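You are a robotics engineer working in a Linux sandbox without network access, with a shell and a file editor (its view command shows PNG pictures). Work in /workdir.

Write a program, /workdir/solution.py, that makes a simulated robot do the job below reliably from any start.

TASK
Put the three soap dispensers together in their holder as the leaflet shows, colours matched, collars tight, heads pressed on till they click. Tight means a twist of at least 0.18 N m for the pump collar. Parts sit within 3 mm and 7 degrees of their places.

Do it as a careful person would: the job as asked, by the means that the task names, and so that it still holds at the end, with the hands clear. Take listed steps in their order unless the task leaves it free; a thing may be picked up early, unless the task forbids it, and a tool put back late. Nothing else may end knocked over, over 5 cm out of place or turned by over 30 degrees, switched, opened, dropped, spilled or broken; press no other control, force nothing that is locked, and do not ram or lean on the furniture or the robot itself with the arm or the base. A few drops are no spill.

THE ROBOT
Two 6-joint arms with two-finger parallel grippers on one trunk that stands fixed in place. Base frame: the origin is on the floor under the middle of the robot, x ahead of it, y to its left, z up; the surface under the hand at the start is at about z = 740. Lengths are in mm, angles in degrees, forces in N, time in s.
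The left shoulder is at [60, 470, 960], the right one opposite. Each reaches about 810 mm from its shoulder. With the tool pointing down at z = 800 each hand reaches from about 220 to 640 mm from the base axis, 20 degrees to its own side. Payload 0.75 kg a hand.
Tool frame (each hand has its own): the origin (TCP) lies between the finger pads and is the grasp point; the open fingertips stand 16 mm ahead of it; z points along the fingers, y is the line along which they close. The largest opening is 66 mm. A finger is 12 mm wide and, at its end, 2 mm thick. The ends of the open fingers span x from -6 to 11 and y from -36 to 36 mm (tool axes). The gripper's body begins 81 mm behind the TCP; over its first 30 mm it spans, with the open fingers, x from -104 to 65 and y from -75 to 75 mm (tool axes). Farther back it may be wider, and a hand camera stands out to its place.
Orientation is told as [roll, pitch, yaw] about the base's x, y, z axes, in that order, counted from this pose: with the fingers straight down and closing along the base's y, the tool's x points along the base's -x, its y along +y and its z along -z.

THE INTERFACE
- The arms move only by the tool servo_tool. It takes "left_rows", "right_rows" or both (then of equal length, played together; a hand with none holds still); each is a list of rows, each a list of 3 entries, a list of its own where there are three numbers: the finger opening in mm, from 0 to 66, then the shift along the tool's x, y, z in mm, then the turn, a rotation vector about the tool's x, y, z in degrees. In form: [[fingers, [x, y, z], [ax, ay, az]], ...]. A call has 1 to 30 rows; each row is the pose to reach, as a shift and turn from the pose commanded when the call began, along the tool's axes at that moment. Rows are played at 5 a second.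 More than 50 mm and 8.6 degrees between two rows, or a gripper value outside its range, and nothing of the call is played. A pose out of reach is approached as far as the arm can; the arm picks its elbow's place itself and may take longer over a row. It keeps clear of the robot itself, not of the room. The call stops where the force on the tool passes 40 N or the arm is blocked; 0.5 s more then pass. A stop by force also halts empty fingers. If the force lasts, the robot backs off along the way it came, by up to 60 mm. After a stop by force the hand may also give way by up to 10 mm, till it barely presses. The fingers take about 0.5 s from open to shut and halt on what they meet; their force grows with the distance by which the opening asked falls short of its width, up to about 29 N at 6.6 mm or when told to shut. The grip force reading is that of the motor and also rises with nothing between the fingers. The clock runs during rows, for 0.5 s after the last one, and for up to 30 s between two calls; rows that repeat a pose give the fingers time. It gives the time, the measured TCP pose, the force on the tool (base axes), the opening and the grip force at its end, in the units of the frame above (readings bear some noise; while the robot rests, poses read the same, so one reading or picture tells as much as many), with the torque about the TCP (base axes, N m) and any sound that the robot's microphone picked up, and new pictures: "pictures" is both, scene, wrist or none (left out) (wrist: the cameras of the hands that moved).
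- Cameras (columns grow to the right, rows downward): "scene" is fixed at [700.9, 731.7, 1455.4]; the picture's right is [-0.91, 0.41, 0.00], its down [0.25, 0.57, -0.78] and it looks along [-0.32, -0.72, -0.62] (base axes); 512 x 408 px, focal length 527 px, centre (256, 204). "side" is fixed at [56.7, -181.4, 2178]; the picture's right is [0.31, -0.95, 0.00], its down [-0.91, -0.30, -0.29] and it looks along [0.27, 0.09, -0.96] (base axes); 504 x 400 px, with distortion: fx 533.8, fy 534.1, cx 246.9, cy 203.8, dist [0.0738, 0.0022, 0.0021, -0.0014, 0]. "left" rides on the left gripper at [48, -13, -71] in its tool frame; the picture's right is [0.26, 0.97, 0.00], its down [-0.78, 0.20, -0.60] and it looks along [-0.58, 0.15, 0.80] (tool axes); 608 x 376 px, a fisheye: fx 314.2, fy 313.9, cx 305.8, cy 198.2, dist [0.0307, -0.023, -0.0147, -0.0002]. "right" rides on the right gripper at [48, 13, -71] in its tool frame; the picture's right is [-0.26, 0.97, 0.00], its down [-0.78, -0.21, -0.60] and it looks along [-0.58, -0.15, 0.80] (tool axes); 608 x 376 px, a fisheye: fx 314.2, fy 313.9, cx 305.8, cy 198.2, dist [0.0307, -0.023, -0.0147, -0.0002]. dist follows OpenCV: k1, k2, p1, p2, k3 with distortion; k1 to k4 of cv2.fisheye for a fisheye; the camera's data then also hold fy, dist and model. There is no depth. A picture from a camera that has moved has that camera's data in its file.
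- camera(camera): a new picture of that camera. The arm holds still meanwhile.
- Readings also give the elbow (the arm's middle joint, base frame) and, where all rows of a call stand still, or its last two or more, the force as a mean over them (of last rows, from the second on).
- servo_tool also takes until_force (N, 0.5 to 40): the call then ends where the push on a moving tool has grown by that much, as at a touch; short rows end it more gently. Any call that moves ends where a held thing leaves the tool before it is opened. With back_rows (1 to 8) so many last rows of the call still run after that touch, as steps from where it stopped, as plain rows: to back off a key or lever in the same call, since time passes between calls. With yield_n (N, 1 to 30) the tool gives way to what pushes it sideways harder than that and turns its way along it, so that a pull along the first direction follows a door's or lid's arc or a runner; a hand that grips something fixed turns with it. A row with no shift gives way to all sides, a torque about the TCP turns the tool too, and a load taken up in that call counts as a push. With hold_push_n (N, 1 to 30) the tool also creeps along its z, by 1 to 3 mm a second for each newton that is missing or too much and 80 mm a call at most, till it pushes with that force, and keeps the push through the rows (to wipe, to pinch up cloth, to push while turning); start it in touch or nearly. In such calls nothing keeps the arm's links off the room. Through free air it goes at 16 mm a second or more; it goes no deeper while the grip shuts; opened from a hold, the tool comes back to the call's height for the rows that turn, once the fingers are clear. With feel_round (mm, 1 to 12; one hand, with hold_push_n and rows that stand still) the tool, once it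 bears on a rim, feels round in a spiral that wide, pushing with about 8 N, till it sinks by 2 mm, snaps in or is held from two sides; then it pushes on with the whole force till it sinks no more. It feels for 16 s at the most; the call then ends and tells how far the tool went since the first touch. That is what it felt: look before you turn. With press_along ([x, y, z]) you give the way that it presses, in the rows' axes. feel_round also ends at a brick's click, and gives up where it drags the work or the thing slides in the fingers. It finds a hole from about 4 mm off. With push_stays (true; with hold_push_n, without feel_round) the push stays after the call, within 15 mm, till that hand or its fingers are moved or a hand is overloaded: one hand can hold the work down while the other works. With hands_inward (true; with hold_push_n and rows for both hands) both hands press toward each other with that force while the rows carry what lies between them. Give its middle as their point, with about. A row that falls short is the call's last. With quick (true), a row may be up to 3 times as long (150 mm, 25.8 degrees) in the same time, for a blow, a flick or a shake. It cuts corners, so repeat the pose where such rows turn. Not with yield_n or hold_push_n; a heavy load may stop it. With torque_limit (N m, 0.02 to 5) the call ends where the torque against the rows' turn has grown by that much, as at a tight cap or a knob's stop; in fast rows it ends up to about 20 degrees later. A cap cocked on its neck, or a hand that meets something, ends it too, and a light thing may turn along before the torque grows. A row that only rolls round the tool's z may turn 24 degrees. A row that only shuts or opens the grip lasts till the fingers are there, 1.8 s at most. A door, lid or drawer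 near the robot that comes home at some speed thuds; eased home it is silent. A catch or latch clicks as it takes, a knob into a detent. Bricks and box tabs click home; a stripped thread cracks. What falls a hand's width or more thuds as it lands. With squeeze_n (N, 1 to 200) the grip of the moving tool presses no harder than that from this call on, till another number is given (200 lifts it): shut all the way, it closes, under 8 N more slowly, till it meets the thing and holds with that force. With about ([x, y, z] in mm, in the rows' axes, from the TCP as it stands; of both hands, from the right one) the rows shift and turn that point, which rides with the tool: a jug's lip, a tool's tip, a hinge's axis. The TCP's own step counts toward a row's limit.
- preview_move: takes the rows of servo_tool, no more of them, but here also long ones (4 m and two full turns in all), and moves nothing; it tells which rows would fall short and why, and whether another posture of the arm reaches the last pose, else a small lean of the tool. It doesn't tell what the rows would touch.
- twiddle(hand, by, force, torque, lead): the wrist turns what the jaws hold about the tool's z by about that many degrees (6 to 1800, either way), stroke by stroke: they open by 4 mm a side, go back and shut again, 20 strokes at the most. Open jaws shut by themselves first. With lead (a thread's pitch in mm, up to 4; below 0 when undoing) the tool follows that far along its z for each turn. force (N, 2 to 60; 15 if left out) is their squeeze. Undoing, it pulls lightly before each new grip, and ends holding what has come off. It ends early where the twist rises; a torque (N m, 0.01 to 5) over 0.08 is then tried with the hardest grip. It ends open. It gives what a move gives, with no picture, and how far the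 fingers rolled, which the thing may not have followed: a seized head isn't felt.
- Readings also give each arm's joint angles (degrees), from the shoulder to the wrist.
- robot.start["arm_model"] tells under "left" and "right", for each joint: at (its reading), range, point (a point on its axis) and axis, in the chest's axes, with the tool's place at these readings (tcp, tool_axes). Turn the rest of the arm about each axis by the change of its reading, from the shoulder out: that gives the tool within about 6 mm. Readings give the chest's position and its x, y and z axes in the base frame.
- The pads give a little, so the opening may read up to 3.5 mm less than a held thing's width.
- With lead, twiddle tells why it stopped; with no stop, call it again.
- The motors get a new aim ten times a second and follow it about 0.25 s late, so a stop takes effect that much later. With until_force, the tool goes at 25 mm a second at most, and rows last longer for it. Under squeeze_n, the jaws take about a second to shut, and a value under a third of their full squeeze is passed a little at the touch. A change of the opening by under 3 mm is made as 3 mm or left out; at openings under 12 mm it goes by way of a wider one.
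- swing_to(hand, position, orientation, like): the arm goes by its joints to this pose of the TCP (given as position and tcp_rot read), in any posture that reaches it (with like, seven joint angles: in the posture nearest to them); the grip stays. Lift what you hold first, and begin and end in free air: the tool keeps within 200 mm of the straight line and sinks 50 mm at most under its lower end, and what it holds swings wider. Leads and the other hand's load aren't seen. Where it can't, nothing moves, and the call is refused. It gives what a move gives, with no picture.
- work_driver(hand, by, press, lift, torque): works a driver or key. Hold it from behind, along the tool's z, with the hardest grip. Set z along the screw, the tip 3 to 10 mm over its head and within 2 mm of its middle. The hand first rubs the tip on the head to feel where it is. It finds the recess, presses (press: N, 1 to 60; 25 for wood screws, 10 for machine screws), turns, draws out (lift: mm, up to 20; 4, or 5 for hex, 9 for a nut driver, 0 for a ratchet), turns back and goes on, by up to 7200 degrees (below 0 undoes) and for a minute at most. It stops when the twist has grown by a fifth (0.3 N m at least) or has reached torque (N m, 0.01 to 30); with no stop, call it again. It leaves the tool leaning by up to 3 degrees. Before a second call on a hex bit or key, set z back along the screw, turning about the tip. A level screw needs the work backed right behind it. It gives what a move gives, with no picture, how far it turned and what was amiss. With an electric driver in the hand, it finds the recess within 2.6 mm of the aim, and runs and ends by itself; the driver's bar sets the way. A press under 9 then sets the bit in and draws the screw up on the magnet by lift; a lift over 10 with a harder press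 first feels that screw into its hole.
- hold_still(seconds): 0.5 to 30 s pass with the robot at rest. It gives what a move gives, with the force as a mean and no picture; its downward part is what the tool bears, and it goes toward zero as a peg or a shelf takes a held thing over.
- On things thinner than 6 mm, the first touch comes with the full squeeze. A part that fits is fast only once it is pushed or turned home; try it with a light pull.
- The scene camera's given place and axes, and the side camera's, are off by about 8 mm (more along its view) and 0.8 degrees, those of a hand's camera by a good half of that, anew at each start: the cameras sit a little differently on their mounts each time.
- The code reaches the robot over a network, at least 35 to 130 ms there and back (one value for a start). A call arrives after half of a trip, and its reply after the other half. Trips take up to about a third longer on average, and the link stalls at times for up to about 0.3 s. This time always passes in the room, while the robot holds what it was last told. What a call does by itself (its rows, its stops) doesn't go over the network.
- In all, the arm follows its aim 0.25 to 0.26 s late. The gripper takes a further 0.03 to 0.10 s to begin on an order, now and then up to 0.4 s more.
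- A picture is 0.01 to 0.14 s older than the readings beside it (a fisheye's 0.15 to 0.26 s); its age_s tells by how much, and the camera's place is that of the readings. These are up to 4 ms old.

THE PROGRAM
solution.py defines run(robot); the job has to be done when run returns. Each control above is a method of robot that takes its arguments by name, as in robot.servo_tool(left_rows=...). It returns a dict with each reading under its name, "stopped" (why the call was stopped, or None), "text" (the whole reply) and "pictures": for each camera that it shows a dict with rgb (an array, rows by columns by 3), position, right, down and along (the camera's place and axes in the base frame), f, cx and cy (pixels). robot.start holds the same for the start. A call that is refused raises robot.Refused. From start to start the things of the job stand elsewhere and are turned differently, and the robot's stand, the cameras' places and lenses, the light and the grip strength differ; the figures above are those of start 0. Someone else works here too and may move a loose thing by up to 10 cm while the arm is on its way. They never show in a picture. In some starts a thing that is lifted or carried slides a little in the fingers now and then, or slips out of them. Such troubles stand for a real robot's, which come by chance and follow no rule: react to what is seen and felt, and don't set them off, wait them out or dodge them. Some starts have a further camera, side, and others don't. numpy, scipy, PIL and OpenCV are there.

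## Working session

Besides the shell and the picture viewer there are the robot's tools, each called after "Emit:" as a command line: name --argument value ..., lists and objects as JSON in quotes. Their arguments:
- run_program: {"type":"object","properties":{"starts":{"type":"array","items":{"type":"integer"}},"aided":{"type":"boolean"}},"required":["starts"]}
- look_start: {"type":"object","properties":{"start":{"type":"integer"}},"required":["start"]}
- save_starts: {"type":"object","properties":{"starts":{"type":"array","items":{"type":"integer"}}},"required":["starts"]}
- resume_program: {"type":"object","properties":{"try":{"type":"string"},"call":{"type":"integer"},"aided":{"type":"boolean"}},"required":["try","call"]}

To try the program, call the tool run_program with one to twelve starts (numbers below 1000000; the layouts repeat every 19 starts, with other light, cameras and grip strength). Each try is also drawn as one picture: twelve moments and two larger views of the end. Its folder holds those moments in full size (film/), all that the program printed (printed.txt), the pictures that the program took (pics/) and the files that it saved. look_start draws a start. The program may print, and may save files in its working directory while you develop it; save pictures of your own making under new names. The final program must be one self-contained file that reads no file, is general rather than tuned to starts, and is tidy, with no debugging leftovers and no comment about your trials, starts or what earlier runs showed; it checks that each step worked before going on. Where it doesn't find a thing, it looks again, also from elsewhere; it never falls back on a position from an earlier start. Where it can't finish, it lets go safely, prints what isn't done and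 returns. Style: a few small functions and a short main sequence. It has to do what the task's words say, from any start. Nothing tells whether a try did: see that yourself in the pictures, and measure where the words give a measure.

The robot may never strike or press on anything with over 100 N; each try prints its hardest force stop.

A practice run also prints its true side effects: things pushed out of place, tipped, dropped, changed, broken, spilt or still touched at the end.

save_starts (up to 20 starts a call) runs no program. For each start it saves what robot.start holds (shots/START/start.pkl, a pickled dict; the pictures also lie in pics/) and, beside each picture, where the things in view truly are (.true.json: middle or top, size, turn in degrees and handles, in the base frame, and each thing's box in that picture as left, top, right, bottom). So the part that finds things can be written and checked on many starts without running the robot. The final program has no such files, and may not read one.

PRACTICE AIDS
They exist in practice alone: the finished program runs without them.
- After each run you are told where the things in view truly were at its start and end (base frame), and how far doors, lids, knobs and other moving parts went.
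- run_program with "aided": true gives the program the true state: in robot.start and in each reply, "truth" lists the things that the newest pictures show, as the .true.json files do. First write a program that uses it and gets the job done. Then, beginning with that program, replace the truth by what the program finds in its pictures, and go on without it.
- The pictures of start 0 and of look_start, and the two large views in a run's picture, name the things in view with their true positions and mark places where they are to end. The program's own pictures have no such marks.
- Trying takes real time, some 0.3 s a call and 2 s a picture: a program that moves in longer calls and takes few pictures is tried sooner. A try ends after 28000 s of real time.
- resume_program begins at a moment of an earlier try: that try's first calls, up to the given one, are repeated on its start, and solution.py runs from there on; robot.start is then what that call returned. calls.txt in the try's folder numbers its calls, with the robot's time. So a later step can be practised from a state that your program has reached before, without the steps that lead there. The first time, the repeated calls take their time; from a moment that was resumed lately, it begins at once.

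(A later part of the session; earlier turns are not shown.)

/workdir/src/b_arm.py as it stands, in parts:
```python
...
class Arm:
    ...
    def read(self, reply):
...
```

```bash
cd /workdir && cat src/j_skill.py; cat dev/t_mock.py
```

```text
# ---------------------------------------------------------------- handling

BEARERS = {INSERT: BOTTLE, COLLAR: BOTTLE, HEAD: COLLAR}
DEGREES_PER_MM = 120.0  # of the collar's thread
TWIST = 25.0  # how far the hand turns before the gripped holder follows
TIGHT = 0.28  # N m beyond what it takes to turn the loose collar


def recheck(bench, thing, views):
    """Correct a thing's pose from close pictures, if they show enough of it."""
    others = bench.things(thing, views[0].arm.load)
    if sum(len(view.outline(thing.shape, thing.pose, others)[0]) for view in views) < 20:
        return say("unseen", thing.name)
    pose = track(thing.at(flat(thing.pose)) if thing is bench.holder else thing, views, others)
    if pose is None:
        raise Trouble(f"the {thing.name} is not where it should be")
    say("recheck", thing.name, twist(inv(thing.pose) @ pose))
    if thing is bench.holder:
        bench.move_holder(pose)
    thing.pose = pose


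def check_grip(arm, views):
    """See how the part really sits between the fingers; returns whether it shows there."""
    views = [altered(view, motors=arm.motors, in_hand=view.in_hand[:2]) for view in views]
    pad, held = arm.pose @ PAD, inv(arm.grip @ PAD)
    for k, (x, z, swing) in enumerate(itertools.product((0, -6, 6), (0, 6), (0, -15, 15))):
        pose, share = fit(arm.load.at(pad @ shift(x, 0, z) @ turn("y", swing) @ held), views, [], pad,
                          (3, 1, 3, 2, 4, 4), (20, 14, 10, 6, 4, 2.5, 2.5))
        say("grip", twist(inv(pad) @ pose @ inv(held)), share)
        if share > (0.6 if k else 0.42):
            arm.grip = inv(pose) @ arm.pose
            return True
    return False


def close_on(arm, tool, width):
    """Come down along the fingers to a pose and shut them on something this wide."""
    arm.move(tool @ shift(z=-30), tool @ shift(z=-10), speed=100)
    arm.glide(tool, tool[:3, 2], patience=2)
    arm.fingers(0)
    say("grasp", arm.side, lean(tool), twist(inv(tool) @ arm.pose), arm.width)
    if abs(arm.width - width) > 5:
        raise Trouble("the fingers missed")


def approach(bench, thing, arm, grip, width):
    bench.make_way(arm)
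    arm.opening = opening_for(width)
    travel(bench, arm, thing.pose @ grip @ HOVER)
    recheck(bench, thing, [arm.look()])


def grasp(bench, thing, arm, grip, width):
    """Take hold of a thing; returns the grip as it came out."""
    approach(bench, thing, arm, grip, width)
    close_on(arm, thing.pose @ grip, width)
    return grip @ shift(*(inv(thing.pose @ grip) @ arm.pose)[:3, 3] * [1, 0, 1])


def pick_up(bench, part, arm, grip, width):
    arm.grip = grasp(bench, part, arm, grip, width)
    arm.load = part
    arm.move(raised(arm.pose, lift_for(part)), speed=80)


def release(arm):
    arm.play(np.linspace(arm.aim, arm.joints, 4))
    arm.fingers(arm.width + 14)
    arm.load = None
    arm.move(arm.pose @ HOVER, speed=100)


def set_down(bench, arm, goal):
    part = arm.load
    travel(bench, arm, raised(goal @ arm.grip, lift_for(part) + 10))
    check_grip(arm, [arm.look()])
    arm.move(raised(goal @ arm.grip, lift_for(part) - 10), speed=80)
    arm.glide(raised(goal @ arm.grip, -2))
    part.pose = goal
    release(arm)
    recheck(bench, part, [arm.look()])


def sight_seat(bench, arm, seat):
    """Look at the held part and at its seat from two sides; returns the pose that the part must take."""
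    part, views = arm.load, []
    over = raised(bench.holder.pose @ seat @ arm.grip, DEPTHS[part.shape] + 28)
    travel(bench, arm, aloft(arm, over @ shift(y=25), over[2, 3]))
    views.append(arm.look())
    arm.move(aloft(arm, over @ shift(y=-25), over[2, 3]))
    views.append(arm.look())
    if not check_grip(arm, views):
        raise Trouble(f"the {part.name} is not seen in the fingers")
    bearer = bench.part(BEARERS[part.shape], part.bay) if part.shape in BEARERS else bench.holder
    bearer.pose = erect(bearer.pose)
    recheck(bench, bearer, views)
    goal = bench.holder.pose @ seat
    if bearer is not bench.holder:
        goal[:2, 3] = place(bearer.pose, 2 * bearer.shape.middle)[:2]
    return goal


def put_in(bench, arm, seat):
    """Ease the held part into its seat; where it lands on the rim, look and try again."""
    part = arm.load
    rim, caught, rest = ENTRIES[part.shape]
    for miss in (0, 1.2, -1.2, 0.4, 2.4, -2.4, 1.6, -0.6, 3.4):
        goal = sight_seat(bench, arm, seat)
        tool = shift(*miss * bench.holder.pose[:3, 1]) @ goal @ arm.grip
        arm.move(raised(tool, DEPTHS[part.shape] + 28), raised(tool, rim + 16), speed=80)
        arm.glide(raised(tool, rim + 1.5), patience=4)
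        say("rim", (arm.pose - tool)[:3, 3])
        arm.glide(raised(tool, rest - 3), steer=0)
        say("down", (arm.pose - tool)[:3, 3], arm.force)
        error = (arm.pose - goal @ arm.grip)[:3, 3]
        if error[2] < caught and (part.shape is not HEAD or arm.clicked or norm(error[:2]) < 2):
            break
    else:
        raise Trouble(f"the {part.name} does not go in")
    part.done = part.shape is HEAD and press(arm)
    part.pose = goal if part.done else raised(goal, rest)
    release(arm)
    view = arm.look()
    tell(bench, part)
    recheck(bench, part, [view])


def press(arm):
    """Push straight down, harder and harder; returns whether it has clicked."""
    joints = arm.joints
    for force in range(12, 50, 4):
        if not arm.clicked:
            arm.play(np.linspace(arm.aim, joints + arm.give(joints, -force * UP), 4))
            say("press", force, (arm.pose - arm.forward(joints))[:3, 3], arm.force, arm.clicked, arm.width)
    return arm.clicked


def press_on(bench, head):
    """Turn a head's spout to the front and press the head down till it clicks, as far as either is needed."""
    def skew():
        return wrap(heading(head.pose[:3, 0]) - heading(bench.holder.pose[:3, 0]))

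    plan = planner(bench, head, bench.things(head), STRAIGHT)(head.pose, [head.pose @ turn("z", -skew())])
    if not plan:
        raise Trouble(f"the {head.name} cannot be taken from above")
    arm, grip, width, _ = plan
    approach(bench, head, arm, grip, width)
    for _ in range(4):
        say("skew", skew(), bench.height(head))
        if head.done and abs(skew()) < 3.5:
            return
        head.pose = erect(head.pose)
        close_on(arm, head.pose @ grip, width)
        arm.play(np.linspace(arm.aim, arm.aim + skew() * ROLL, 3 + int(abs(skew()) / 7)))
        head.done = head.done or press(arm) or bench.height(head) < 2.5
        head.pose = raised(head.pose @ turn("z", -skew()), -bench.height(head) * head.done)
        release(arm)
        view = arm.look()
        tell(bench, head)
        recheck(bench, head, [view])
    raise Trouble(f"the {head.name} does not click on straight")


def tighten(bench, collar):
    """Screw a collar down stroke by stroke, in ever smaller steps, until the wrist feels it tight."""
    arm = min(bench.arms, key=lambda arm: norm(arm.shoulder - collar.middle))
    grip, width, _ = GRIPS[COLLAR][0]
    bearing, loose = heading(collar.middle - arm.shoulder), []

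    def tool(roll):
        return shift(*collar.pose[:3, 3]) @ turn("z", bearing - roll) @ grip

    bench.make_way(arm)
    arm.opening = width + 16
    travel(bench, arm, tool(-150) @ HOVER)
    for _ in range(7):
        close_on(arm, tool(-150), width)
        roll, bias = -150, arm.aim - arm.solve(tool(-150)) + arm.give(arm.joints, -1.5 * UP)
        while roll < 150:
            height = bench.height(collar)
            felt = arm.torque[2] - np.median(loose or [0.1])
            say("turn", roll, height, int(100 * felt), (arm.pose - tool(roll))[:3, 3], arm.force, arm.width)
            if felt > TIGHT:
                arm.play([arm.joints - 3 * ROLL] * 2)
                release(arm)
                collar.pose = raised(erect(collar.pose), -height)
                view = arm.look()
                tell(bench, collar)
                return recheck(bench, collar, [view])
            step = 2 if felt > 0.08 else min(max(height * DEGREES_PER_MM - 120, 8), 100, 156 - roll)
            collar.pose = raised(collar.pose, -min(step / DEGREES_PER_MM, height))
            arm.play(arm.solve(tool(np.linspace(roll, roll + step, 2 + int(step / 7.5))[1:])) + bias)
            roll += step
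            if felt < 0.08:
                loose.append(arm.torque[2])
        arm.fingers(width + 16)
        arm.play(np.linspace(arm.aim, arm.aim - (roll + 150) * ROLL, 15))
    raise Trouble(f"the {collar.name} does not get tight")


def plan_drag(bench, path):
    """Arm, grip and width with which the holder can be slid farthest along a path, and that much of the path."""
    tries = []
    for arm, (grip, width, cost) in itertools.product(bench.arms, GRIPS[HOLDER]):
        strains = strain(arm, path @ grip, 45, -TWIST * ROLL)
        for step in range(0, len(path), 2):
            if np.isinf(strains[step]) or clearance(path[step] @ grip, width, bench.things(bench.holder)) < 8:
                break
            tries.append((cost + strains[:step + 1].max() - step / 4, arm, grip, width, path[:step + 1]))
    if not tries:
        raise Trouble("the holder cannot be taken")
    return min(tries, key=lambda item: item[0])[1:]


def drag(bench, arm, aims):
    """Move the hand that grips the holder, and see where that comes to stand; it twists between the fingers."""
    holder, grip = bench.holder, inv(bench.holder.pose) @ arm.pose
    arm.play(aims)
    view, pivot = arm.look(), shift(*grip[:2, 3])
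    starts = flat(arm.pose @ inv(grip)) @ pivot @ turn("z", np.arange(-15, 16, 3)) @ inv(pivot)
    pose, share = max((locate(holder.at(start @ shift(y=slip)), [view], bench.things(holder))
                       for start in starts for slip in (0, -6, 6)), key=lambda found: found[1])
    say("follow", twist(inv(starts[5]) @ pose), share, arm.width, arm.force)
    if share < 0.6:
        raise Trouble("the holder has slipped")
    holder.pose = flat(pose)


def slide_holder(bench, path):
    """Take the holder by a partition and slide it along a path, step by step."""
    holder = bench.holder
    arm, grip, width, path = plan_drag(bench, path)
    grasp(bench, holder, arm, grip, width)
    for _ in range(40):
        misses = norm(twist(inv(path) @ holder.pose) * [1, 1, 0, 0, 0, 2.2], axis=1)
        say("slid", misses.argmin(), misses.min(), twist(inv(path[-1]) @ holder.pose))
        if misses[-1] < 7 or misses.min() > 30:
            break
        ahead = path[misses < misses.min() + 25][-1]
        change = arm.solve(ahead @ inv(holder.pose) @ arm.pose) - arm.joints
        drag(bench, arm, np.linspace(arm.aim, arm.aim + 0.8 * change, 6))
    drag(bench, arm, np.linspace(arm.aim, arm.joints, 4))
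    release(arm)
    recheck(bench, holder, [arm.look()])


"""python dev/t_mock.py EDGE JITTER layouts.. : the whole job on the mock robot, from the true layouts (or a RUN's first snapshot)"""
import sys
ARGS=sys.argv[1:];sys.argv=['x']
exec(open('/workdir/dev/mock.py').read())
exec(open('/workdir/dev/t_plan.py').read().split('for s in map')[0].split('\n',1)[1])
_close,_Bench=close_on,Bench
for s in ARGS[2:]:
    close_on,Bench=_close,_Bench;say=lambda *a:0;t=time.time();rng=np.random.default_rng([int(ARGS[1]),len(s),int(s.split('start')[-1])])
    if '_' in s:
        REC=NS(n=0,clock=0);B=restore(None,s,min(int(f.split('snap')[-1][:-4]) for f in glob.glob(f'runs/{s}/snap*.pkl')))
    else:
        B=truth_bench(s)
        if int(ARGS[1]):
            d=shift(*rng.uniform(-15,15,2))@shift(450)@turn('z',rng.uniform(-2,2))@shift(-450)
            for p in B.things(): p.pose=d@p.pose
            for p in rng.choice([B.holder]*4+[p for p in B.parts if p.shape not in CARRIERS],1):
                for _ in range(50):
                    q=shift(*rng.uniform(-70,70,2))@p.pose
                    if p.at(q).gap(B.things(p))>10 and 265<place(q,p.shape.points)[:,0].min() and place(q,p.shape.points)[:,0].max()<675: p.pose=q;break
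        edge=min(int(ARGS[0]),min(place(p.pose,p.shape.points)[:,0].min() for p in B.things())-5);B.bare&=CELLS[...,0]>edge
    R=mock(B);out=[]
    def say(*a):
        if a[0]=='slide': out.append(f'S{a[1][5]:.0f}{a[2][[0,1,5]].round()}{a[4].round() if norm(a[4])>1 else str()}'.replace('. ',' ').replace('.]',']').replace('  ',' '))
        if a[0]=='ASIDE': out.append(a[1].split(' (')[0].split()[-1][:2])
        if a[0]=='TROUBLE': out.append(f'!{a[1]}{a[2]}');raise KeyboardInterrupt
    Bench=lambda r:B;Recorder=lambda r:r;_print=print;print=lambda *a,**k:out.append(' '.join(a)) if a[0].startswith('Not') and a[1]!='nothing' else 0
    try: run(R)
    except KeyboardInterrupt: pass
    print=_print;print(s,*out,'|',round(R.clock),round(time.time()-t),'s',flush=True)
```

```bash
cd /workdir && cat src/e_view.py src/f_calib.py src/g_find.py; cat dev/mock.py; cat dev/rec.py
```

```text
# ---------------------------------------------------------------- pictures

TONES = {
    "orange": lambda r, g, b: 0.6 * r + 0.2 * g - 1.2 * b,
    "green": lambda r, g, b: 1.4 * g - 0.8 * (r + b),
    "blue": lambda r, g, b: 0.8 * b - r,
    "white": lambda r, g, b: np.minimum(np.minimum(r, g), b),
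    "black": lambda r, g, b: -np.maximum(np.maximum(r, g), b),
}
HUES = {  # ranges of log(red / green), log(green / blue) and brightness
    "orange": ((0.33, 0.52, 50), (2, 3, 999)),
    "green": ((-2, 0.07, 25), (-0.08, 2, 999)),
    "blue": ((-2, -2, 25), (-0.12, -0.22, 999)),
    "white": ((-0.17, -0.15, 58), (0.14, 0.19, 999)),
    "table": ((0.24, -0.1, 30), (0.6, 0.13, 180)),
}
EDGE_STEP = 3.5


class View:
    """A hand camera's picture, with the arm's state at the time."""

    def __init__(self, arm, picture):
        self.arm, self.motors = arm, arm.motors
        self.in_hand = fingers_at(np.eye(4), arm.width) + arm.carried(np.eye(4))
        self.rgb = cv2.GaussianBlur(picture["rgb"].astype(np.float32), (0, 0), 0.8)
        self.focal = np.array([picture["f"], picture["fy"]])
        self.centre = np.array([picture["cx"], picture["cy"]]) - 0.5
        self.angles = np.linspace(0, 1.2, 240)
        self.radii = self.angles * np.polyval([*picture["dist"][3::-1], 1], self.angles ** 2)
        self.rgb *= self.white_balance()

    def white_balance(self):
        """Gains that give the table its known colour."""
        warm, yellow = self.hues()
        table = (warm > 0.27) & (warm < 0.6) & (abs(yellow - 0.05) < 0.15)
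        if table.mean() > 0.15:
            self.arm.gains = TABLE_COLOUR / np.median(self.rgb[table], axis=0)
        return self.arm.gains

    def hues(self):
        r, g, b = np.log(self.rgb + 8).transpose(2, 0, 1)
        return r - g, g - b

    def mask(self, colour):
        return cv2.inRange(np.dstack([*self.hues(), self.rgb.max(2)]), *HUES[colour])

    @functools.cache
    def blobs(self, colour):
        """The outlines, in pixels, of the patches of a colour."""
        mask = cv2.morphologyEx(self.mask(colour), cv2.MORPH_OPEN, np.ones((3, 3)))
        outlines = cv2.findContours(mask, cv2.RETR_EXTERNAL, cv2.CHAIN_APPROX_SIMPLE)[0]
        return [outline[:, 0] for outline in outlines if cv2.contourArea(outline) > 60]

    @property
    def tool(self):
        return self.arm.forward(self.motors + self.arm.offsets)

    @property
    def pose(self):
        return self.tool @ self.arm.eye

    def pixels(self, points):
        """Where points, given in the camera's frame, lie in the picture."""
        angle = np.arctan2(norm(points[..., :2], axis=-1), points[..., 2])
        radius = np.interp(angle, self.angles, self.radii)[..., None]
        return unit(points[..., :2]) * radius * self.focal + self.centre

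    def rays(self, pixels):
        flat = (pixels - self.centre) / self.focal
        angle = np.interp(norm(flat, axis=-1), self.radii, self.angles)[..., None]
        return np.concatenate([unit(flat) * np.sin(angle), np.cos(angle)], -1)

    def frames(self, points):
        """Which points, given in the camera's frame, fall inside the picture."""
        pixels, size = self.pixels(points), np.array(self.rgb.shape[1::-1])
        return ((pixels > 4) & (pixels < size - 5)).all(-1) & (unit(points)[..., 2] > 0.52)

    def shows(self, points, things):
        """Which points, given in the camera's frame, are in the picture and behind no finger or thing."""
        shown, camera, tool = self.frames(points), self.pose, self.tool
        for thing in things + [thing.at(tool @ thing.pose) for thing in self.in_hand]:
            local = inv(thing.pose) @ camera
            shown &= ~thing.shape.hides(local[:3, 3], place(local, points), 0.7)
        return shown

    def outline(self, shape, pose, things):
        """The marks of a shape that show as edges: their points, and the outward normals in the camera's frame."""
        seen = inv(self.pose) @ pose
        eye = inv(seen)[:3, 3]
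        facing = np.einsum("mfi,mi->mf", shape.marks[:, 3:], eye - shape.marks[:, 0]) > 0
        points, along, outward = shape.marks[facing[:, 0] != facing[:, 1], :3].transpose(1, 0, 2)
        normals = unit(np.cross(points - eye, along))
        normals *= np.sign((normals * outward).sum(1, keepdims=True))
        probes = points + 0.2 * UP if shape.rimmed else eye + 3 * (points + 0.6 * normals - eye)
        shown = ~shape.hides(eye, probes, 0) & self.shows(place(seen, points), things)
        return points[shown], normals[shown] @ seen[:3, :3].T

    def edges(self, colour, points, normals, reach):
        """How many pixels outward from each point the colour ends; NaN where no such edge is near."""
        steps = np.arange(-reach - 1, reach + 1.1, 0.5)
        rays = unit(points)[:, None] + normals[:, None] * steps[:, None] / self.focal[0]
        rgb = cv2.remap(self.rgb, self.pixels(rays).astype(np.float32), None, cv2.INTER_LINEAR,
                        borderMode=cv2.BORDER_REPLICATE)
        tone = TONES[colour](*rgb.transpose(2, 0, 1))
        fall, steps = tone[:, :-2] - tone[:, 2:], steps[2:-2]
        before, here, after = fall[:, :-2], fall[:, 1:-1], fall[:, 2:]
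        peaks = (here >= before) & (here > after) & (here > EDGE_STEP)
        merit = peaks * np.minimum(here, 5 * EDGE_STEP) * np.exp(-(steps / reach) ** 2)
        exact = steps + 0.25 * (before - after) / np.minimum(before - 2 * here + after, -1e-6)
        return np.where(peaks.any(1), exact[np.arange(len(points)), merit.argmax(1)], np.nan)


def fit(thing, views, others, frame, spread, reaches=(14, 10, 6, 4, 2.5, 2.5)):
    """Move a pose until the thing's outline lies on the pictures' edges.

    The spread tells how far it may be off, as shifts and turns in the given frame.
    Returns the pose and the share of the outline that lies on edges, which is low if little of it shows.
    """
    change, pose, misses = np.zeros(6), thing.pose, np.zeros(0)
    for reach in reaches:
        slopes, misses = [np.zeros((0, 6))], [np.zeros(0)]
        for view in views:
            points, normals = view.outline(thing.shape, pose, others)
            if len(points):
                seen = place(inv(view.pose) @ pose, points)
                misses.append(view.edges(thing.colour, seen, normals, reach))
                normals = normals @ (inv(frame) @ view.pose)[:3, :3].T
                lever = np.radians(np.cross(place(inv(frame) @ pose, points) - change[:3], normals))
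                slopes.append(np.hstack([normals, lever]) * view.focal[0] / norm(seen, axis=1)[:, None])
        slopes, misses = np.concatenate(slopes), np.concatenate(misses)
        found, step, prior = ~np.isnan(misses), np.zeros(6), np.diag(reach / np.square(spread))
        for _ in range(6):
            weights = 1 / (1 + ((misses - slopes @ step)[found] / (reach / 4)) ** 2)
            weighted = slopes[found].T * weights
            step = np.linalg.solve(weighted @ slopes[found] + prior, weighted @ misses[found] - prior @ change)
        change, misses = change + step, misses - slopes @ step
        pose = frame @ from_twist(change) @ inv(frame) @ thing.pose
    return pose, (abs(misses) < 1.5).sum() / max(len(misses), 20)


def extents(pixels):
    """Widths of a set of pixels in six directions, and its centre."""
    along = pixels @ turn("z", np.arange(0, 180, 30))[:, :2, 0].T
    return np.ptp(along, axis=-2), (along.min(-2) + along.max(-2))[..., [0, 3]] / 2


def guesses(thing, view, rests):
    """Poses at which a thing would cover a patch of its colour, each with how badly the sizes differ."""
    camera = view.pose

    def spot(pixel, height):
        ray = view.rays(pixel) @ camera[:3, :3].T
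        return camera[:3, 3] + ray * (height - camera[2, 3]) / np.minimum(ray[..., 2:], -0.01)

    marks = thing.shape.marks[::3, 0]
    height = rests[:, 2:3] @ np.append(marks.mean(0), 1)
    for blob in view.blobs(thing.colour):
        widths, centre = extents(blob)
        target = spot(centre, height)
        if not (abs(target[:, :2] - TABLE_MIDDLE) < TABLE_HALF).all():
            continue
        poses = rests.copy()
        poses[:, :2, 3] = (target - poses[:, :3, :3] @ marks.mean(0))[:, :2]
        seen = inv(camera) @ poses
        sizes, centres = extents(view.pixels(marks @ seen[:, :3, :3].transpose(0, 2, 1) + seen[:, None, :3, 3]))
        poses[:, :3, 3] += target - spot(centres, height)
        errors = (abs(sizes - widths).mean(1) + 2) / widths.mean()
        yield from [(errors[k], poses[k], view) for k in np.argsort(errors)[:4] if errors[k] < 0.45]


# ---------------------------------------------------------------- calibration

def calibrate_camera(arm, views):
    """Find how the camera sits on the hand from the open fingers' outline."""
    tries = [(*fit(Thing(FINGERTIPS, view.tool @ shift(x, y), "black"), [altered(view, in_hand=[])], [], view.pose,
                   (6, 6, 6, 0.3, 0.3, 0.3), (30, 20, 14, 10, 6, 4, 2.5, 2.5)), view)
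             for view in views for x in (-4, 4) for y in (-4, 4)]
    changes = [twist(inv(arm.eye) @ inv(tool) @ view.pose) for tool, share, view in tries if share > 0.9]
    if not changes:
        raise Trouble(f"the {arm.side} camera does not show the fingers")
    arm.eye = arm.mount = arm.eye @ from_twist(np.median(changes, axis=0))


def sight_holder(view, guess):
    """The holder's pose in the camera's frame, from this picture alone, or None."""
    holder = Thing(HOLDER, guess, "white")
    ranked = sorted(guesses(holder, view, spun(shift(z=TABLE_Z), 10)), key=lambda item: item[0])
    for start in [pose for _, pose, _ in ranked[:4]] if guess is None else [guess]:
        pose, share = fit(holder.at(start), [view], [], start, (20, 20, 10, 4, 4, 10),
                          (20, 14, 10, 8, 6, 4, 2.5, 2.5) if guess is None else (10, 6, 4, 2.5, 2.5))
        if share > 0.8 and len(view.outline(HOLDER, pose, [])[0]) > 0.45 * len(HOLDER.marks):
            return inv(view.pose) @ pose
    return None


def calibrate_joints(arms, sightings):
    """Set the joint offsets so that all sightings of the holder agree; returns the pose they agree on."""
    spread = np.repeat([0.6, 3, 0.7, 0.4], 3)
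    weights = np.outer([300 / norm(seen[:3, 3]) for _, seen in sightings], [2, 2, 1.5, 5, 6, 7])

    def holders(numbers):
        for arm, own in zip(arms, numbers.reshape(2, -1) * spread):
            arm.offsets, arm.eye = own[:6], arm.mount @ from_twist(own[6:])
        return np.array([view.pose @ seen for view, seen in sightings])

    def errors(numbers):
        poses = holders(numbers)
        return np.append(numbers, twist(inv(flat(poses.mean(0))) @ poses) * weights)

    return flat(holders(least_squares(errors, np.zeros(24), loss="soft_l1", max_nfev=25).x).mean(0))


# ---------------------------------------------------------------- finding things

RESTING = (15, 15, 0.7, 0.3, 0.3, 15)  # how far a pose may be off, in shifts and turns
PERCHED = (8, 8, 8, 4, 4, 15)


def upright(shape, foot=0.0):
    return spun(shift(z=TABLE_Z + foot), 15, PERIODS[shape])


def locate(thing, views, others, spread=RESTING, reaches=(14, 10, 6, 4, 2.5, 2.5)):
    return fit(thing, views, others, shift(*thing.middle), spread, reaches)


def track(thing, views, others):
    """The pose of a thing that may have shifted, risen or tilted a little, or None if it is gone."""
    best, best_share = None, 0.4
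    for x, y in itertools.product((0, -7, 7), repeat=2):
        for spread in (RESTING, PERCHED):
            pose, share = locate(thing.at(shift(x, y) @ thing.pose), views, others, spread)
            say("   track", thing.name, x, y, twist(inv(thing.pose) @ pose), share)
            if share > best_share + 0.12:
                best, best_share = pose, share
            best_share = max(best_share, 0.52)
        if best is not None:
            break
    return best


def search(thing, views, others, rests):
    """The pose of a thing that the pictures bear out best, or None."""
    ranked = sorted((guess for view in views for guess in guesses(thing, view, rests)), key=lambda item: item[0])
    free = (guess for guess in ranked if thing.at(guess[1]).gap(others, 0) > -2.5)
    best, best_share = None, 0.68
    for _, pose, view in itertools.islice(free, 60):
        pose, share = locate(thing.at(pose), [view], others, reaches=(8, 5, 3, 2.5))
        if share > best_share and thing.at(pose).gap(others, 0) > -2.5:
            near = best_views(thing.at(pose), views, others)
            pose, _ = locate(thing.at(pose), near, others, reaches=(5, 3))
            share = np.mean([locate(thing.at(pose), [view], others, (0.7,) * 6, (3, 2.5))[1] for view in near] or [0])
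            if share > best_share and len(near) > 1:
                best, best_share = pose, share
        if best_share > 0.93:
            break
    return best


def best_views(thing, views, others):
    """The pictures that show a thing best."""
    def worth(view):
        points = place(inv(view.pose) @ thing.pose, thing.shape.marks[::4, 0])
        shown = view.shows(points, others).mean() if view.frames(points).any() else 0
        return (shown > 0.3) * shown / norm(points[0])

    worths = np.array([worth(view) for view in views])
    return [views[k] for k in np.argsort(-worths)[:4] if worths[k] > 0]


def carrier(shape, things):
    """The rack or stand in which these things are lined up."""
    spots = np.array([thing.pose[:3, 3] for thing in things])
    along = np.linalg.svd(spots - spots.mean(0))[2][0]
    return Thing(shape, shift(*spots.mean(0)[:2], TABLE_Z) @ turn("z", heading(along)))


"""crash test without the simulator: perfect kinematic robot, vision that always agrees. python dev/mock.py RUN (its first survey gives the scene)"""
exec(open('/workdir/dev/t_map.py').read())
exec(open('/workdir/dev/rec.py').read())
np.set_printoptions(precision=0,suppress=True,linewidth=200)
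class Fake:
    class Refused(Exception): pass
    def __init__(s,B): s.B=B;s.n=0;s.clock=0;s.cmd={a.side:a.forward(a.motors-sag(a.motors)) for a in B.arms};s.truth=[]
    def servo_tool(s,pictures=None,**kw):
        (k,rows),=kw.items();side=k[:-5];a=next(a for a in s.B.arms if a.side==side);s.n+=1;s.clock+=.5+len(rows)/5
        P=[np.eye(4)]+[from_twist(np.r_[r[1],r[2]]) for r in rows];d=np.array([twist(inv(p)@q) for p,q in zip(P,P[1:])])
        roll=(norm(d[:,:3],axis=1)<1)&(norm(d[:,3:5],axis=1)<.5)
        if (norm(d[:,:3],axis=1)>50).any() or (norm(d[:,3:],axis=1)>np.where(roll,24,8.6)).any(): raise s.Refused('row too long')
        T=s.cmd[side]=s.cmd[side]@P[-1];q=a.solve(T);T=a.forward(q+sag(q+sag(q)))
        w=rows[-1][0] or s.want
        col=[p for p in s.B.parts if p.shape is COLLAR and s.B.height(p)<99 and not p.done]
        tq=.5 if col and (col[0].pose-s.B.holder.pose@col[0].seat)[2,3]<.1 else .1
        return {side+'_position':T[:3,3],side+'_tcp_rot':Rotation.from_matrix((T@inv(DOWN))[:3,:3]).as_euler('xyz',degrees=True),side+'_gripper_width':w,side+'_wrist_force':[0,0,0],side+'_torque':[0,0,tq],'heard':'snap','stopped':None,'text':'','pictures':{side:PIC}}
def mock(B):
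    global fit,close_on,PIC,REC,say,snap,tell,take_stock
    REC=R=Fake(B);PIC=pickle.load(open('/workdir/shots/0/start.pkl','rb'))['pictures']['left']
    for a in B.arms: a.robot=R;a.rest()
    fit=lambda thing,*a,**k:(thing.pose,1.-1e-4*abs(wrap(heading(thing.pose[:3,0])-heading(a[0][0].tool[:3,0]),90)) if a[0] else 1)
    c=close_on
    def close_on(arm,tool,width): R.want=width;c(arm,tool,width)
    say=lambda *a:print(R.n,round(R.clock),*a) if a[0].isupper() else 0
    snap=tell=take_stock=lambda *a:0
    return R
if 'mock' in sys.argv[0]:
    say=lambda *a:0;B=first(sys.argv[1])[0];R=mock(B);Bench=lambda r:B;Recorder=lambda r:r;run(R)
import pickle as _pickle
class Recorder:
    def __init__(s,robot):
        s._r=robot; s.start=robot.start; s.Refused=robot.Refused; s._f=open('log.pkl','wb'); s.n=0; s.truth=[]; s._dump('start',{},robot.start); global REC; REC=s
    def _dump(s,name,kw,r):
        if s._f.tell()>30e6: s._f=open(f'log{s.n:05d}.pkl','wb')
        _pickle.dump(dict(n=s.n,name=name,kw=kw,r={k:(v if k!='pictures' else {c:{a:(b if a!='rgb' else cv2.imencode('.png',b)[1]) for a,b in p.items()} for c,p in v.items()}) for k,v in r.items()}),s._f); s._f.flush()
        s.truth=r.get('truth') or s.truth
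        s.clock=r.get('clock',getattr(s,'__dict__').get('clock',0))
    def note(s,**kw): _pickle.dump(dict(n=s.n,name='note',**kw),s._f); s._f.flush()
    def __getattr__(s,name):
        def call(**kw):
            s.n+=1; r=getattr(s._r,name)(**kw); s._dump(name,kw,r); s.last=r; return r
        return call
def say(*a):
    with open('out.txt','a') as f, np.printoptions(precision=1,suppress=True,linewidth=200): print(f'[{REC.n} {REC.clock:.0f}]',*[round(x,2) if isinstance(x,float) else x for x in a],file=f)
def snap(b):
    S=dict(arms=[{k:v for k,v in a.__dict__.items() if k not in('robot','load')} for a in b.arms],loads=[b.parts.index(a.load) if a.load else None for a in b.arms],holder=b.holder.pose,parts=[{k:v for k,v in p.__dict__.items() if k!='shape'} for p in b.parts],
        fix=[(f.pose,'RACK' if f.shape is RACK else 'STAND' if f.shape is STAND else f.shape.points) for f in b.fixtures.values()],
        rest={k:v for k,v in b.__dict__.items() if k not in('arms','holder','parts','fixtures','sightings','given_up')})
    _pickle.dump(S,open(f'snap{REC.n}.pkl','wb'))
def restore(robot,run,n):
    S=_pickle.load(open(f'/workdir/runs/{run}/snap{n}.pkl','rb'));b=Bench.__new__(Bench);b.given_up=[];b.__dict__.update(S['rest']);b.arms=[]
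    b.holder=Thing(HOLDER,S['holder'],'white','holder');b.parts=[Part(s,y) for s in SEATS for y in POCKETS]
    for d,l in zip(S['arms'],S['loads']):
        a=Arm.__new__(Arm);a.__dict__.update(d);a.robot,a.load=robot,None if l is None else b.parts[l];b.arms.append(a)
    for p,d in zip(b.parts,S['parts']): p.__dict__.update(d)
    b.fixtures=[Thing(globals()[x] if isinstance(x,str) else Shape(x,spacing=25),pose) for pose,x in S['fix']];b.fixtures={f.shape:f for f in b.fixtures}
    REC.n=n
    return b
def tell(bench,part):
    T=[t for t in REC.truth if part.name.split(' (')[0] in t['name']];H=[t for t in REC.truth if 'holder' in t['name']]
    if T and H:
        t=min(T,key=lambda t:norm(t['centre']-part.middle));h=shift(*H[0]['centre'][:2],740)@turn('z',H[0]['yaw'])
        say('TRUE',t['name'],place(inv(h),t['centre']),t['foot_top_z'],wrap(t['yaw']-H[0]['yaw']),t['tilt'])

def _safe(f):
    def g(*a):
        try: f(*a)
        except Exception as e: say('HOOK',repr(e))
    return g
snap,tell=_safe(snap),_safe(tell)
```

```bash
cd /workdir && cat dev/o.sh dev/r.sh dev/mk.sh dev/ed.py dev/st.py; ls runs | tail -30
```

```text
#!/bin/bash
# compact view of out.txt
sed -E 's/([0-9]\.[0-9])[0-9]+( |\])/\1\2/g; s/ +/ /g; s/\[ /[/g; s/ \]/]/g; s/ \[\]//' /workdir/runs/$1/out.txt
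#!/bin/bash
# dev/r.sh RUN from to [grep -v pattern]
/workdir/dev/o.sh $1 | awk -F'[][ ]' -v a=$2 -v b=$3 '$2>=a && $2<=b' | grep -v -e ' g ' -e glided -e "${4:-XXXX}" | cut -c1-140
#!/bin/bash
cd /workdir; cat src/*.py > solution.py; [ -n "$1" ] && cat dev/rec.py "$@" >> solution.py; python -m py_compile solution.py
python dev/names.py
def sub(f,old,new):
    p='/workdir/src/'+f if '/' not in f else f;s=open(p).read()
    assert s.count(old)==1,(f,s.count(old),old[:60])
    open(p,'w').write(s.replace(old,new))
def between(f,a,b,new):
    p='/workdir/src/'+f if '/' not in f else f;s=open(p).read();i=s.index(a);j=s.index(b,i+1) if b else len(s)
    open(p,'w').write(s[:i]+new+s[j:])
"""python dev/st.py RUNNO : per kind, tries into the seat, height at the end of the descent and as seen afterwards, fit shares"""
import sys,glob,re,collections,numpy as np
np.set_printoptions(precision=2,suppress=True,linewidth=200)
D=collections.defaultdict(lambda:collections.defaultdict(list))
num=lambda s:[float(x) for x in re.findall(r'-?\d+\.?\d*',s)]
for f in sorted(glob.glob(f'/workdir/runs/{sys.argv[1]}_*/out.txt')):
    k=None;L=open(f).read().split('\n')
    for i,l in enumerate(L):
        b=l.split('] ',1)[-1].strip()
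        if b.startswith('INSTALL'): k=b[8:].split(' (')[0];D[k]['n'].append(1)
        elif b.startswith('down'): v=num(b);D[k]['down'].append(v[2]);D[k]['force'].append(v[5])
        elif b.startswith('grip') and not L[i+1].split('] ',1)[-1].startswith('grip'): D[k]['gripshare'].append(num(b)[-1])
        elif b.startswith('recheck'): kk=b[8:].split(' (')[0].split(' [')[0];D[kk]['share'].append(num(L[i-1])[-1]);D[kk]['dz'].append(num(b)[2])
for k,d in D.items():
    print(k,len(d['n']))
    for a,v in d.items():
        if a!='n' and v: print('   ',a,len(v),np.percentile(v,[0,5,25,50,75,95,100]))
021_start11
021_start12
021_start14
021_start15
021_start4
021_start6
021_start8
022_start15
023_start1
023_start10
023_start11
023_start13
023_start15
023_start17
023_start18
023_start2
023_start3
023_start7
023_start8
023_start9
024_start19
024_start21
024_start23
024_start24
024_start25
024_start30
024_start31
024_start32
024_start33
024_start35
```

```bash
cd /workdir && grep -n "INSTALL pump head\|TROUBLE" runs/024_start19/out.txt | head; cat dev/hd.py; python dev/hd.py 024 | cut -c1-200
```

```text
826:[829 1250] INSTALL pump head (orange)
897:[894 1349] INSTALL pump head (green)
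961:[937 1426] TROUBLE the pump head (green) is not where it should be 
1096:[1101 1832] INSTALL pump head (blue)
import sys,glob,re
for r in sys.argv[1:]:
  for f in sorted(glob.glob(f'/workdir/runs/{r}*/out.txt')):
    on=False;out='';last=''
    for l in open(f):
        l=re.sub(r'\s+',' ',re.sub(r'\[ +','[',l)).replace(' ]',']').replace('-0. ','0 ').replace('0. ','0 ').replace('-0.]','0]').replace('0.]','0]');w=l.split(' ');t=' '.join(w[3:])
        if w[2]=='INSTALL': on='head' in l;out+=f'\n{f.split("/")[3]} {w[0]}] '*on
        elif on and w[2]=='grasp': out+=w[3][0]+w[4][:2]+' '
        elif on and w[2]=='press': last=t
        elif on and w[2]=='down': out+='d'+t.split(']')[0].split()[-1]+' '
        elif on and w[2]=='TRUE': out+=last+'=> '+t[t.index('['):]
        elif on and w[2]=='recheck' and last: out+='seen '+w[-3]+w[-2];last=''
    print(out,end='')

024_start19 [829] r20 d6.6 => [-80.1 2.6 139.] [869.0, 889.0] 1.0 1 l0. 32 [-1.2 -0.5 -7.6] [2. -3.8 20.2] True 22.3 => [-81.1 2.6 132.] [862.0, 882.0] -1.0 1 seen 0-0.4]
024_start19 [894] l20 d9.8 => [9.9 3.2 128.] [841.0, 896.0] 37.0 59 
024_start19 [1101] r0. d5.2 => [79.9 5.4 137.] [867.0, 887.0] 0.0 0 r0. 28 [-0.5 -0.9 -5.8] [5.1 4.7 17.2] True 22.3 => [80.9 4.4 131.] [862.0, 881.0] 0.0 0 seen 0-1.5]
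024_start21 [741] r10 d7.8 => [-80.7 3.1 139.] [869.0, 889.0] 1.0 1 l0. 28 [-0.1 -0.8 -7.7] [1.8 -4. 18.5] True 22.4 => [-79.5 3.9 131.] [861.0, 882.0] 1.0 2 seen 00.3]
024_start21 [800] r0. d8.1 => [-2.3 4.5 140] [870.0, 889.0] 0.0 1 r0. 32 [-0.2 -1.8 -8.2] [0.3 0.8 20.3] True 22.4 => [-0.3 4.1 131.] [862.0, 881.0] 1.0 1 seen 0-0.3]
024_start21 [858] r0. d7.8 => [78.1 5.5 139.] [869.0, 889.0] 0.0 2 r0. 32 [-1. -0.9 -8.2] [1.6 2.8 20] True 22.6 => [78.8 3.4 131.] [862.0, 881.0] 1.0 1 seen 00]
024_start23 [762] r30 d6.6 => [-81. 3.4 140] [869.0, 890.0] 1.0 2 l0. 32 [-0.9 -0.5 -8.6] [2.3 -2.5 18.7] True 22.5 => [-80 3.4 131.] [861.0, 882.0] 1.0 2 seen 00.4]
024_start23 [818] r10 d7.6 => [0.1 4. 139.] [869.0, 889.0] 0.0 2 l0. 28 [-1.2 0.2 -7.9] [-1.7 1.3 16.6] True 22.5 => [0.1 3. 131.] [862.0, 881.0] -1.0 1 seen 0-0.3]
024_start23 [877] r0. d7.6 => [81.1 2.6 137.] [868.0, 887.0] -1.0 0 r0. 32 [0.2 -0.1 -6.6] [5.7 7.3 23.4] True 22.5 => [81.1 2.6 131.] [862.0, 881.0] 1.0 1 seen 01.1]
024_start24 [796] r20 d7.5 => [-81.9 3.3 139.] [869.0, 890.0] 1.0 2 l0. 32 [-1. 0.3 -8.] [6.2 -9.1 21.9] True 22.3 => [-80.9 3.2 131.] [861.0, 882.0] 1.0 2 seen 00.4]
024_start24 [855] r0. d5.7 => [0.2 4. 137.] [866.0, 887.0] 0.0 3 r0. 32 [0.1 -0.9 -6.2] [1.5 2. 22.1] True 22.5 => [1.2 2.9 131.] [861.0, 882.0] 2.0 2 seen 01.4]
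024_start24 [917] r0. d7.1 => [79.3 3.9 139.] [869.0, 889.0] 1.0 1 r0. 32 [-1.2 -0.6 -7.8] [2.6 3.9 18.4] True 22.7 => [81.3 2.8 132.] [862.0, 881.0] 4.0 1 seen 02.6]
024_start25 [676] r0. d4.8 => [-80.3 3. 137.] [867.0, 888.0] 0.0 2 r0. 24 [-0.3 -0.3 -5.5] [4.4 3.3 13.8] True 22.4 => [-81.2 3.3 132.] [862.0, 882.0] -1.0 1 seen 0-0.2]
024_start25 [739] r0. d5.1 => [-1.2 2.6 138.] [868.0, 887.0] -4.0 1 r0. 32 [-0.7 -0.9 -6.2] [3.6 4.4 19.7] True 22.0 => [-0.2 2.2 131.] [861.0, 881.0] -2.0 2 seen 0-1.3]
024_start25 [798] r0. d4.7 => [80.2 2.4 137.] [867.0, 887.0] 0.0 1 r0. 32 [-0.7 -0.5 -5.] [3. 4.1 19.2] True 22.6 => [80.2 2.4 132.] [862.0, 881.0] -1.0 1 seen 0-0.6]
024_start30 [931] r1. r30 d5.1 => [-80.7 2.5 139.] [869.0, 889.0] 2.0 1 l0. 28 [-0.9 0.3 -8.2] [0.3 0.8 16.7] True 22.8 => [-80.7 2.5 131.] [862.0, 881.0] 2.0 0 seen 01.6]
024_start30 [1019] r1. d5.5 => [0.5 4.4 138.] [868.0, 888.0] 1.0 2 r0. 32 [-0.4 -0.4 -6.8] [2.3 2. 21.] True 22.3 => [0.9 3.5 131.] [862.0, 881.0] 2.0 1 seen 01.1]
024_start30 [1082] r49 r10 d5.4 => [79.6 3.4 138.] [867.0, 888.0] 0.0 3 r0. 28 [-0.3 -1.1 -5.9] [1. 2. 17.9] True 22.5 => [80 2.5 132.] [862.0, 882.0] 3.0 2 seen 01.6]
024_start31 [909] r10 d5.5 => [-80.8 3.5 139.] [870.0, 889.0] 0.0 0 l0. 28 [-0.9 0.4 -7.9] [1.9 -3.6 16.8] True 21.6 => [-80 2.3 131.] [860.0, 882.0] 2.0 3 seen 01.5]
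024_start31 [967] r30 d5.7 => [-0.4 3.1 139.] [869.0, 888.0] -1.0 1 r0. 28 [-0.5 -0.1 -7.7] [4.8 5.7 18.5] True 22.5 => [-0.6 2.2 131.] [862.0, 881.0] 0.0 0 seen 0-0.2]
024_start31 [1031] r50 d6.9 => [77.2 4.3 139.] [870.0, 889.0] -10.0 1 r0. 28 [-1.6 -1.2 -7.9] [2.4 2.2 16.8] True 22.3 => [80 2.8 132.] [862.0, 882.0] 1.0 1 seen 00.4]
024_start33 [746] r30 d8.2 => [-81.9 4.4 141.] [871.0, 890.0] 1.0 0 l0. 28 [-1.5 0.1 -9.1] [1.2 -1.2 16.2] True 22.5 => [-81. 3.4 131.] [862.0, 881.0] -3.0 0 seen 0-2.4]
024_start33 [804] r30 d6.8 => [0.1 4. 139.] [869.0, 889.0] 0.0 1 l0. 32 [-1.1 0.7 -7.6] [-0.4 -1.1 22.] True 22.5 => [0.1 4. 131.] [861.0, 881.0] -1.0 1 seen 0-0.2]
024_start33 [869] l40 d8.7 => [82.1 3.6 139.] [869.0, 890.0] 7.0 3 r0. 28 [-0.6 -0.4 -7.1] [3.7 5.2 18.5] True 22.5 => [80.1 2.6 132.] [861.0, 883.0] 2.0 3 seen 00.8]
024_start35 [1177] r0. d4.8 => [-80 3. 138.] [867.0, 888.0] -1.0 3 r0. 24 [-0.7 -0.3 -5.8] [0.6 0.5 15.5] True 22.5 => [-81. 3. 132.] [862.0, 882.0] -3.0 1 seen 0-2.5]
024_start35 [1235] r0. d5.1 => [-1. 3. 137.] [867.0, 887.0] 0.0 1 r0. 24 [-0.1 -0.8 -5.2] [6. 4.6 17.2] True 22.5 => [-1. 3. 131.] [862.0, 881.0] -2.0 0 seen 0-2.]
024_start35 [1292] r0. d5.6 => [80 3. 138.] [868.0, 888.0] 0.0 2 r0. 32 [-0.4 -1.3 -5.8] [2.9 4.1 18.3] True 22.5 => [80 4. 132.] [862.0, 881.0] -1.0 0 seen 0-0.9]
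```

```bash
cd /workdir && dev/o.sh 024_start19 | awk -F'[][ ]' '$2>=912 && $2<=937' | grep -v track | cut -c1-130; for f in runs/02[34]_*/out.txt; do awk '/INSTALL/{on=($0~/head/)} on&&/\] (down|rim)/{printf "%s ", $0; if($0~/down/) print ""}' $f; done | sed -E 's/\[[0-9]+ [0-9]+\] //g; s/ +/ /g' | awk '{print}' | python -c "
import sys,re,numpy as np
A=np.array([[float(x) for x in re.findall(r'-?\d+\.?\d*',l)] for l in sys.stdin])
print(len(A));np.set_printoptions(precision=1,suppress=True,linewidth=200)
print(np.sort(np.hypot(A[:,0],A[:,1])));print(np.sort(np.hypot(A[:,3],A[:,4])));print(np.sort(A[:,5]))"
```

```text
[912 1388] grip [0.2 1.4 0.1 0.1 -0.4 -1.] 0.86
[912 1388] recheck collar (green) [0.8 -0.4 -0.2 -0. -0. 0.8]
[913 1391] g 15.7 [-3.6 -2.2 0.] 0.0 [-1.2 1.8 -0.7]
[914 1392] g 14.0 [-3.4 -1.8 0.] 0.5 [3.2 -4.8 1.2]
[915 1393] g 8.9 [-2.2 -1.1 0.] 0 [1. -3.2 0.7]
[916 1394] g 7.1 [-2.1 -1. 0.] 0 [2.9 -4.3 2.]
[917 1395] g 5.7 [-1.8 -1.2 0.] 0 [2.2 -3.9 0.8]
[918 1396] g 1.9 [0.1 -0.2 0.] 0 [3. -6. 0.1]
[919 1397] g 0.0 [0.4 -0.8 0.] 0 [1.8 -3.5 -0.2]
[920 1398] g -0.0 [0.4 -0.8 0.] 0 [2.7 -3.1 -0.5]
[921 1399] g -0.0 [0.5 -1.2 0.] 0 [-2.2 4.8 0.]
[922 1400] g 3.2 [-0.2 -0.2 0.] 6.5 [-4.9 10. -1.2]
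[922 1400] glided 0 3.2 0.3 6.58
[922 1400] rim [0.6 0.5 14.8]
[922 1400] g 9.7 [-0.2 -0.2 0.] 0.0 [-4.9 10. -1.2]
[923 1401] g 9.8 [-0.8 1.2 0.] 2.6 [0.7 1.5 1.1]
[924 1402] g 7.1 [-0.7 1.4 0.] 0 [-1.6 3.1 0.8]
[925 1403] g 6.7 [-1.4 2.6 0.] 0.8 [1. -0.9 1.5]
[926 1404] g 4.7 [-1.1 2.1 0.] 0 [1.9 -2.5 2.4]
[927 1405] g 4.8 [-1.3 2.5 0.] 1.7 [0.5 0.9 2.8]
[928 1406] g 4.8 [-1.5 2.9 0.] 3.2 [2.2 -1.7 4.5]
[929 1407] g 4.8 [-1.8 3.3 0.] 4.7 [1.2 0.8 4.7]
[930 1408] g 4.8 [-2. 3.3 0.] 6.2 [-2.3 3.1 5.7]
[930 1408] down [2.1 -2.7 9.8] [-2.3 3.1 5.7]
[934 1413] TRUE green pump head [9.9 3.2 128.] [841.0, 896.0] 37.0 59
[934 1413] recheck pump head (green) [12.3 1.3 -12.3 -1.6 -2.6 -1.8]
[937 1426] TROUBLE the pump head (green) is not where it should be 
63
[0.1 0.1 0.1 0.1 0.1 0.1 0.1 0.1 0.2 0.2 0.2 0.2 0.2 0.3 0.3 0.4 0.4 0.4 0.4 0.4 0.4 0.4 0.4 0.4 0.4 0.4 0.4 0.4 0.4 0.4 0.4 0.4 0.4 0.4 0.5 0.5 0.5 0.5 0.5 0.5 0.6 0.6 0.6 0.6 0.6 0.6 0.6 0.6 0.6
 0.6 0.7 0.7 0.7 0.8 0.8 0.8 0.8 0.8 0.9 1.2 1.3 1.4 1.4]
[0.2 0.2 0.3 0.3 0.4 0.4 0.4 0.5 0.5 0.5 0.6 0.6 0.6 0.7 0.7 0.7 0.8 0.8 0.8 0.9 0.9 1.  1.1 1.2 1.2 1.2 1.2 1.3 1.3 1.4 1.4 1.4 1.5 1.5 1.5 1.6 1.6 1.6 1.7 1.7 1.8 1.8 1.8 1.9 2.  2.  2.2 2.3 2.3
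 2.4 2.4 2.4 2.4 2.4 2.5 2.6 2.7 2.8 2.8 3.  3.1 3.3 3.4]
[ 4.7  4.8  4.8  5.1  5.1  5.1  5.2  5.4  5.5  5.5  5.6  5.7  5.7  6.6  6.6  6.8  6.9  7.1  7.2  7.5  7.5  7.6  7.6  7.6  7.7  7.8  7.8  8.   8.1  8.1  8.2  8.2  8.2  8.3  8.4  8.4  8.4  8.5  8.5
  8.5  8.5  8.6  8.6  8.6  8.6  8.6  8.6  8.6  8.6  8.7  8.7  8.7  8.7  8.8  8.8  8.8  8.8  8.8  8.8  8.8  9.   9.8 10.5]
```

```bash
cd /workdir && python - <<'E'
import glob,re,numpy as np
np.set_printoptions(precision=1,suppress=True,linewidth=200)
num=lambda s:[float(x) for x in re.findall(r'-?\d+\.?\d*',s)]
R=[]
for f in sorted(glob.glob('runs/02[34]_*/out.txt')):
    on=False;L=open(f).read().split('\n')
    for i,l in enumerate(L):
        b=l.split('] ',1)[-1].strip()
        if b.startswith('INSTALL'): on='head' in b
        if on and b.startswith('grasp'): t=num(b)[0]
        if on and b.startswith('down'):
            g=num(L[i-1].split('] ',1)[-1]);R.append((t,np.hypot(g[1],g[2]),int(f[5:8])))
R=np.array(R)
for r in (23,24):
  S=R[R[:,2]==r];print(np.sort(S[S[:,0]<5,1]));print(np.sort(S[S[:,0]>5,1]))
E
```

```text
[0.1 0.2 0.3 0.3 0.4 0.4 0.4 0.4 0.5 0.8 0.8 0.9 1.  1.1 1.3 1.3 1.4 1.9 2.2 2.6 3.  3.1]
[0.4 0.5 0.5 0.6 0.6 0.8 0.9 1.1 1.3 1.5 1.6 1.7 1.8 2.8]
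[1.3 1.6 1.6 1.8 1.9 2.  2.1 2.2 2.3 2.5 2.7 2.8 2.8]
[0.9 1.5 1.8 1.8 2.2 2.4 2.5 2.7 2.8 3.1 3.4 3.6 3.7 3.9]
```

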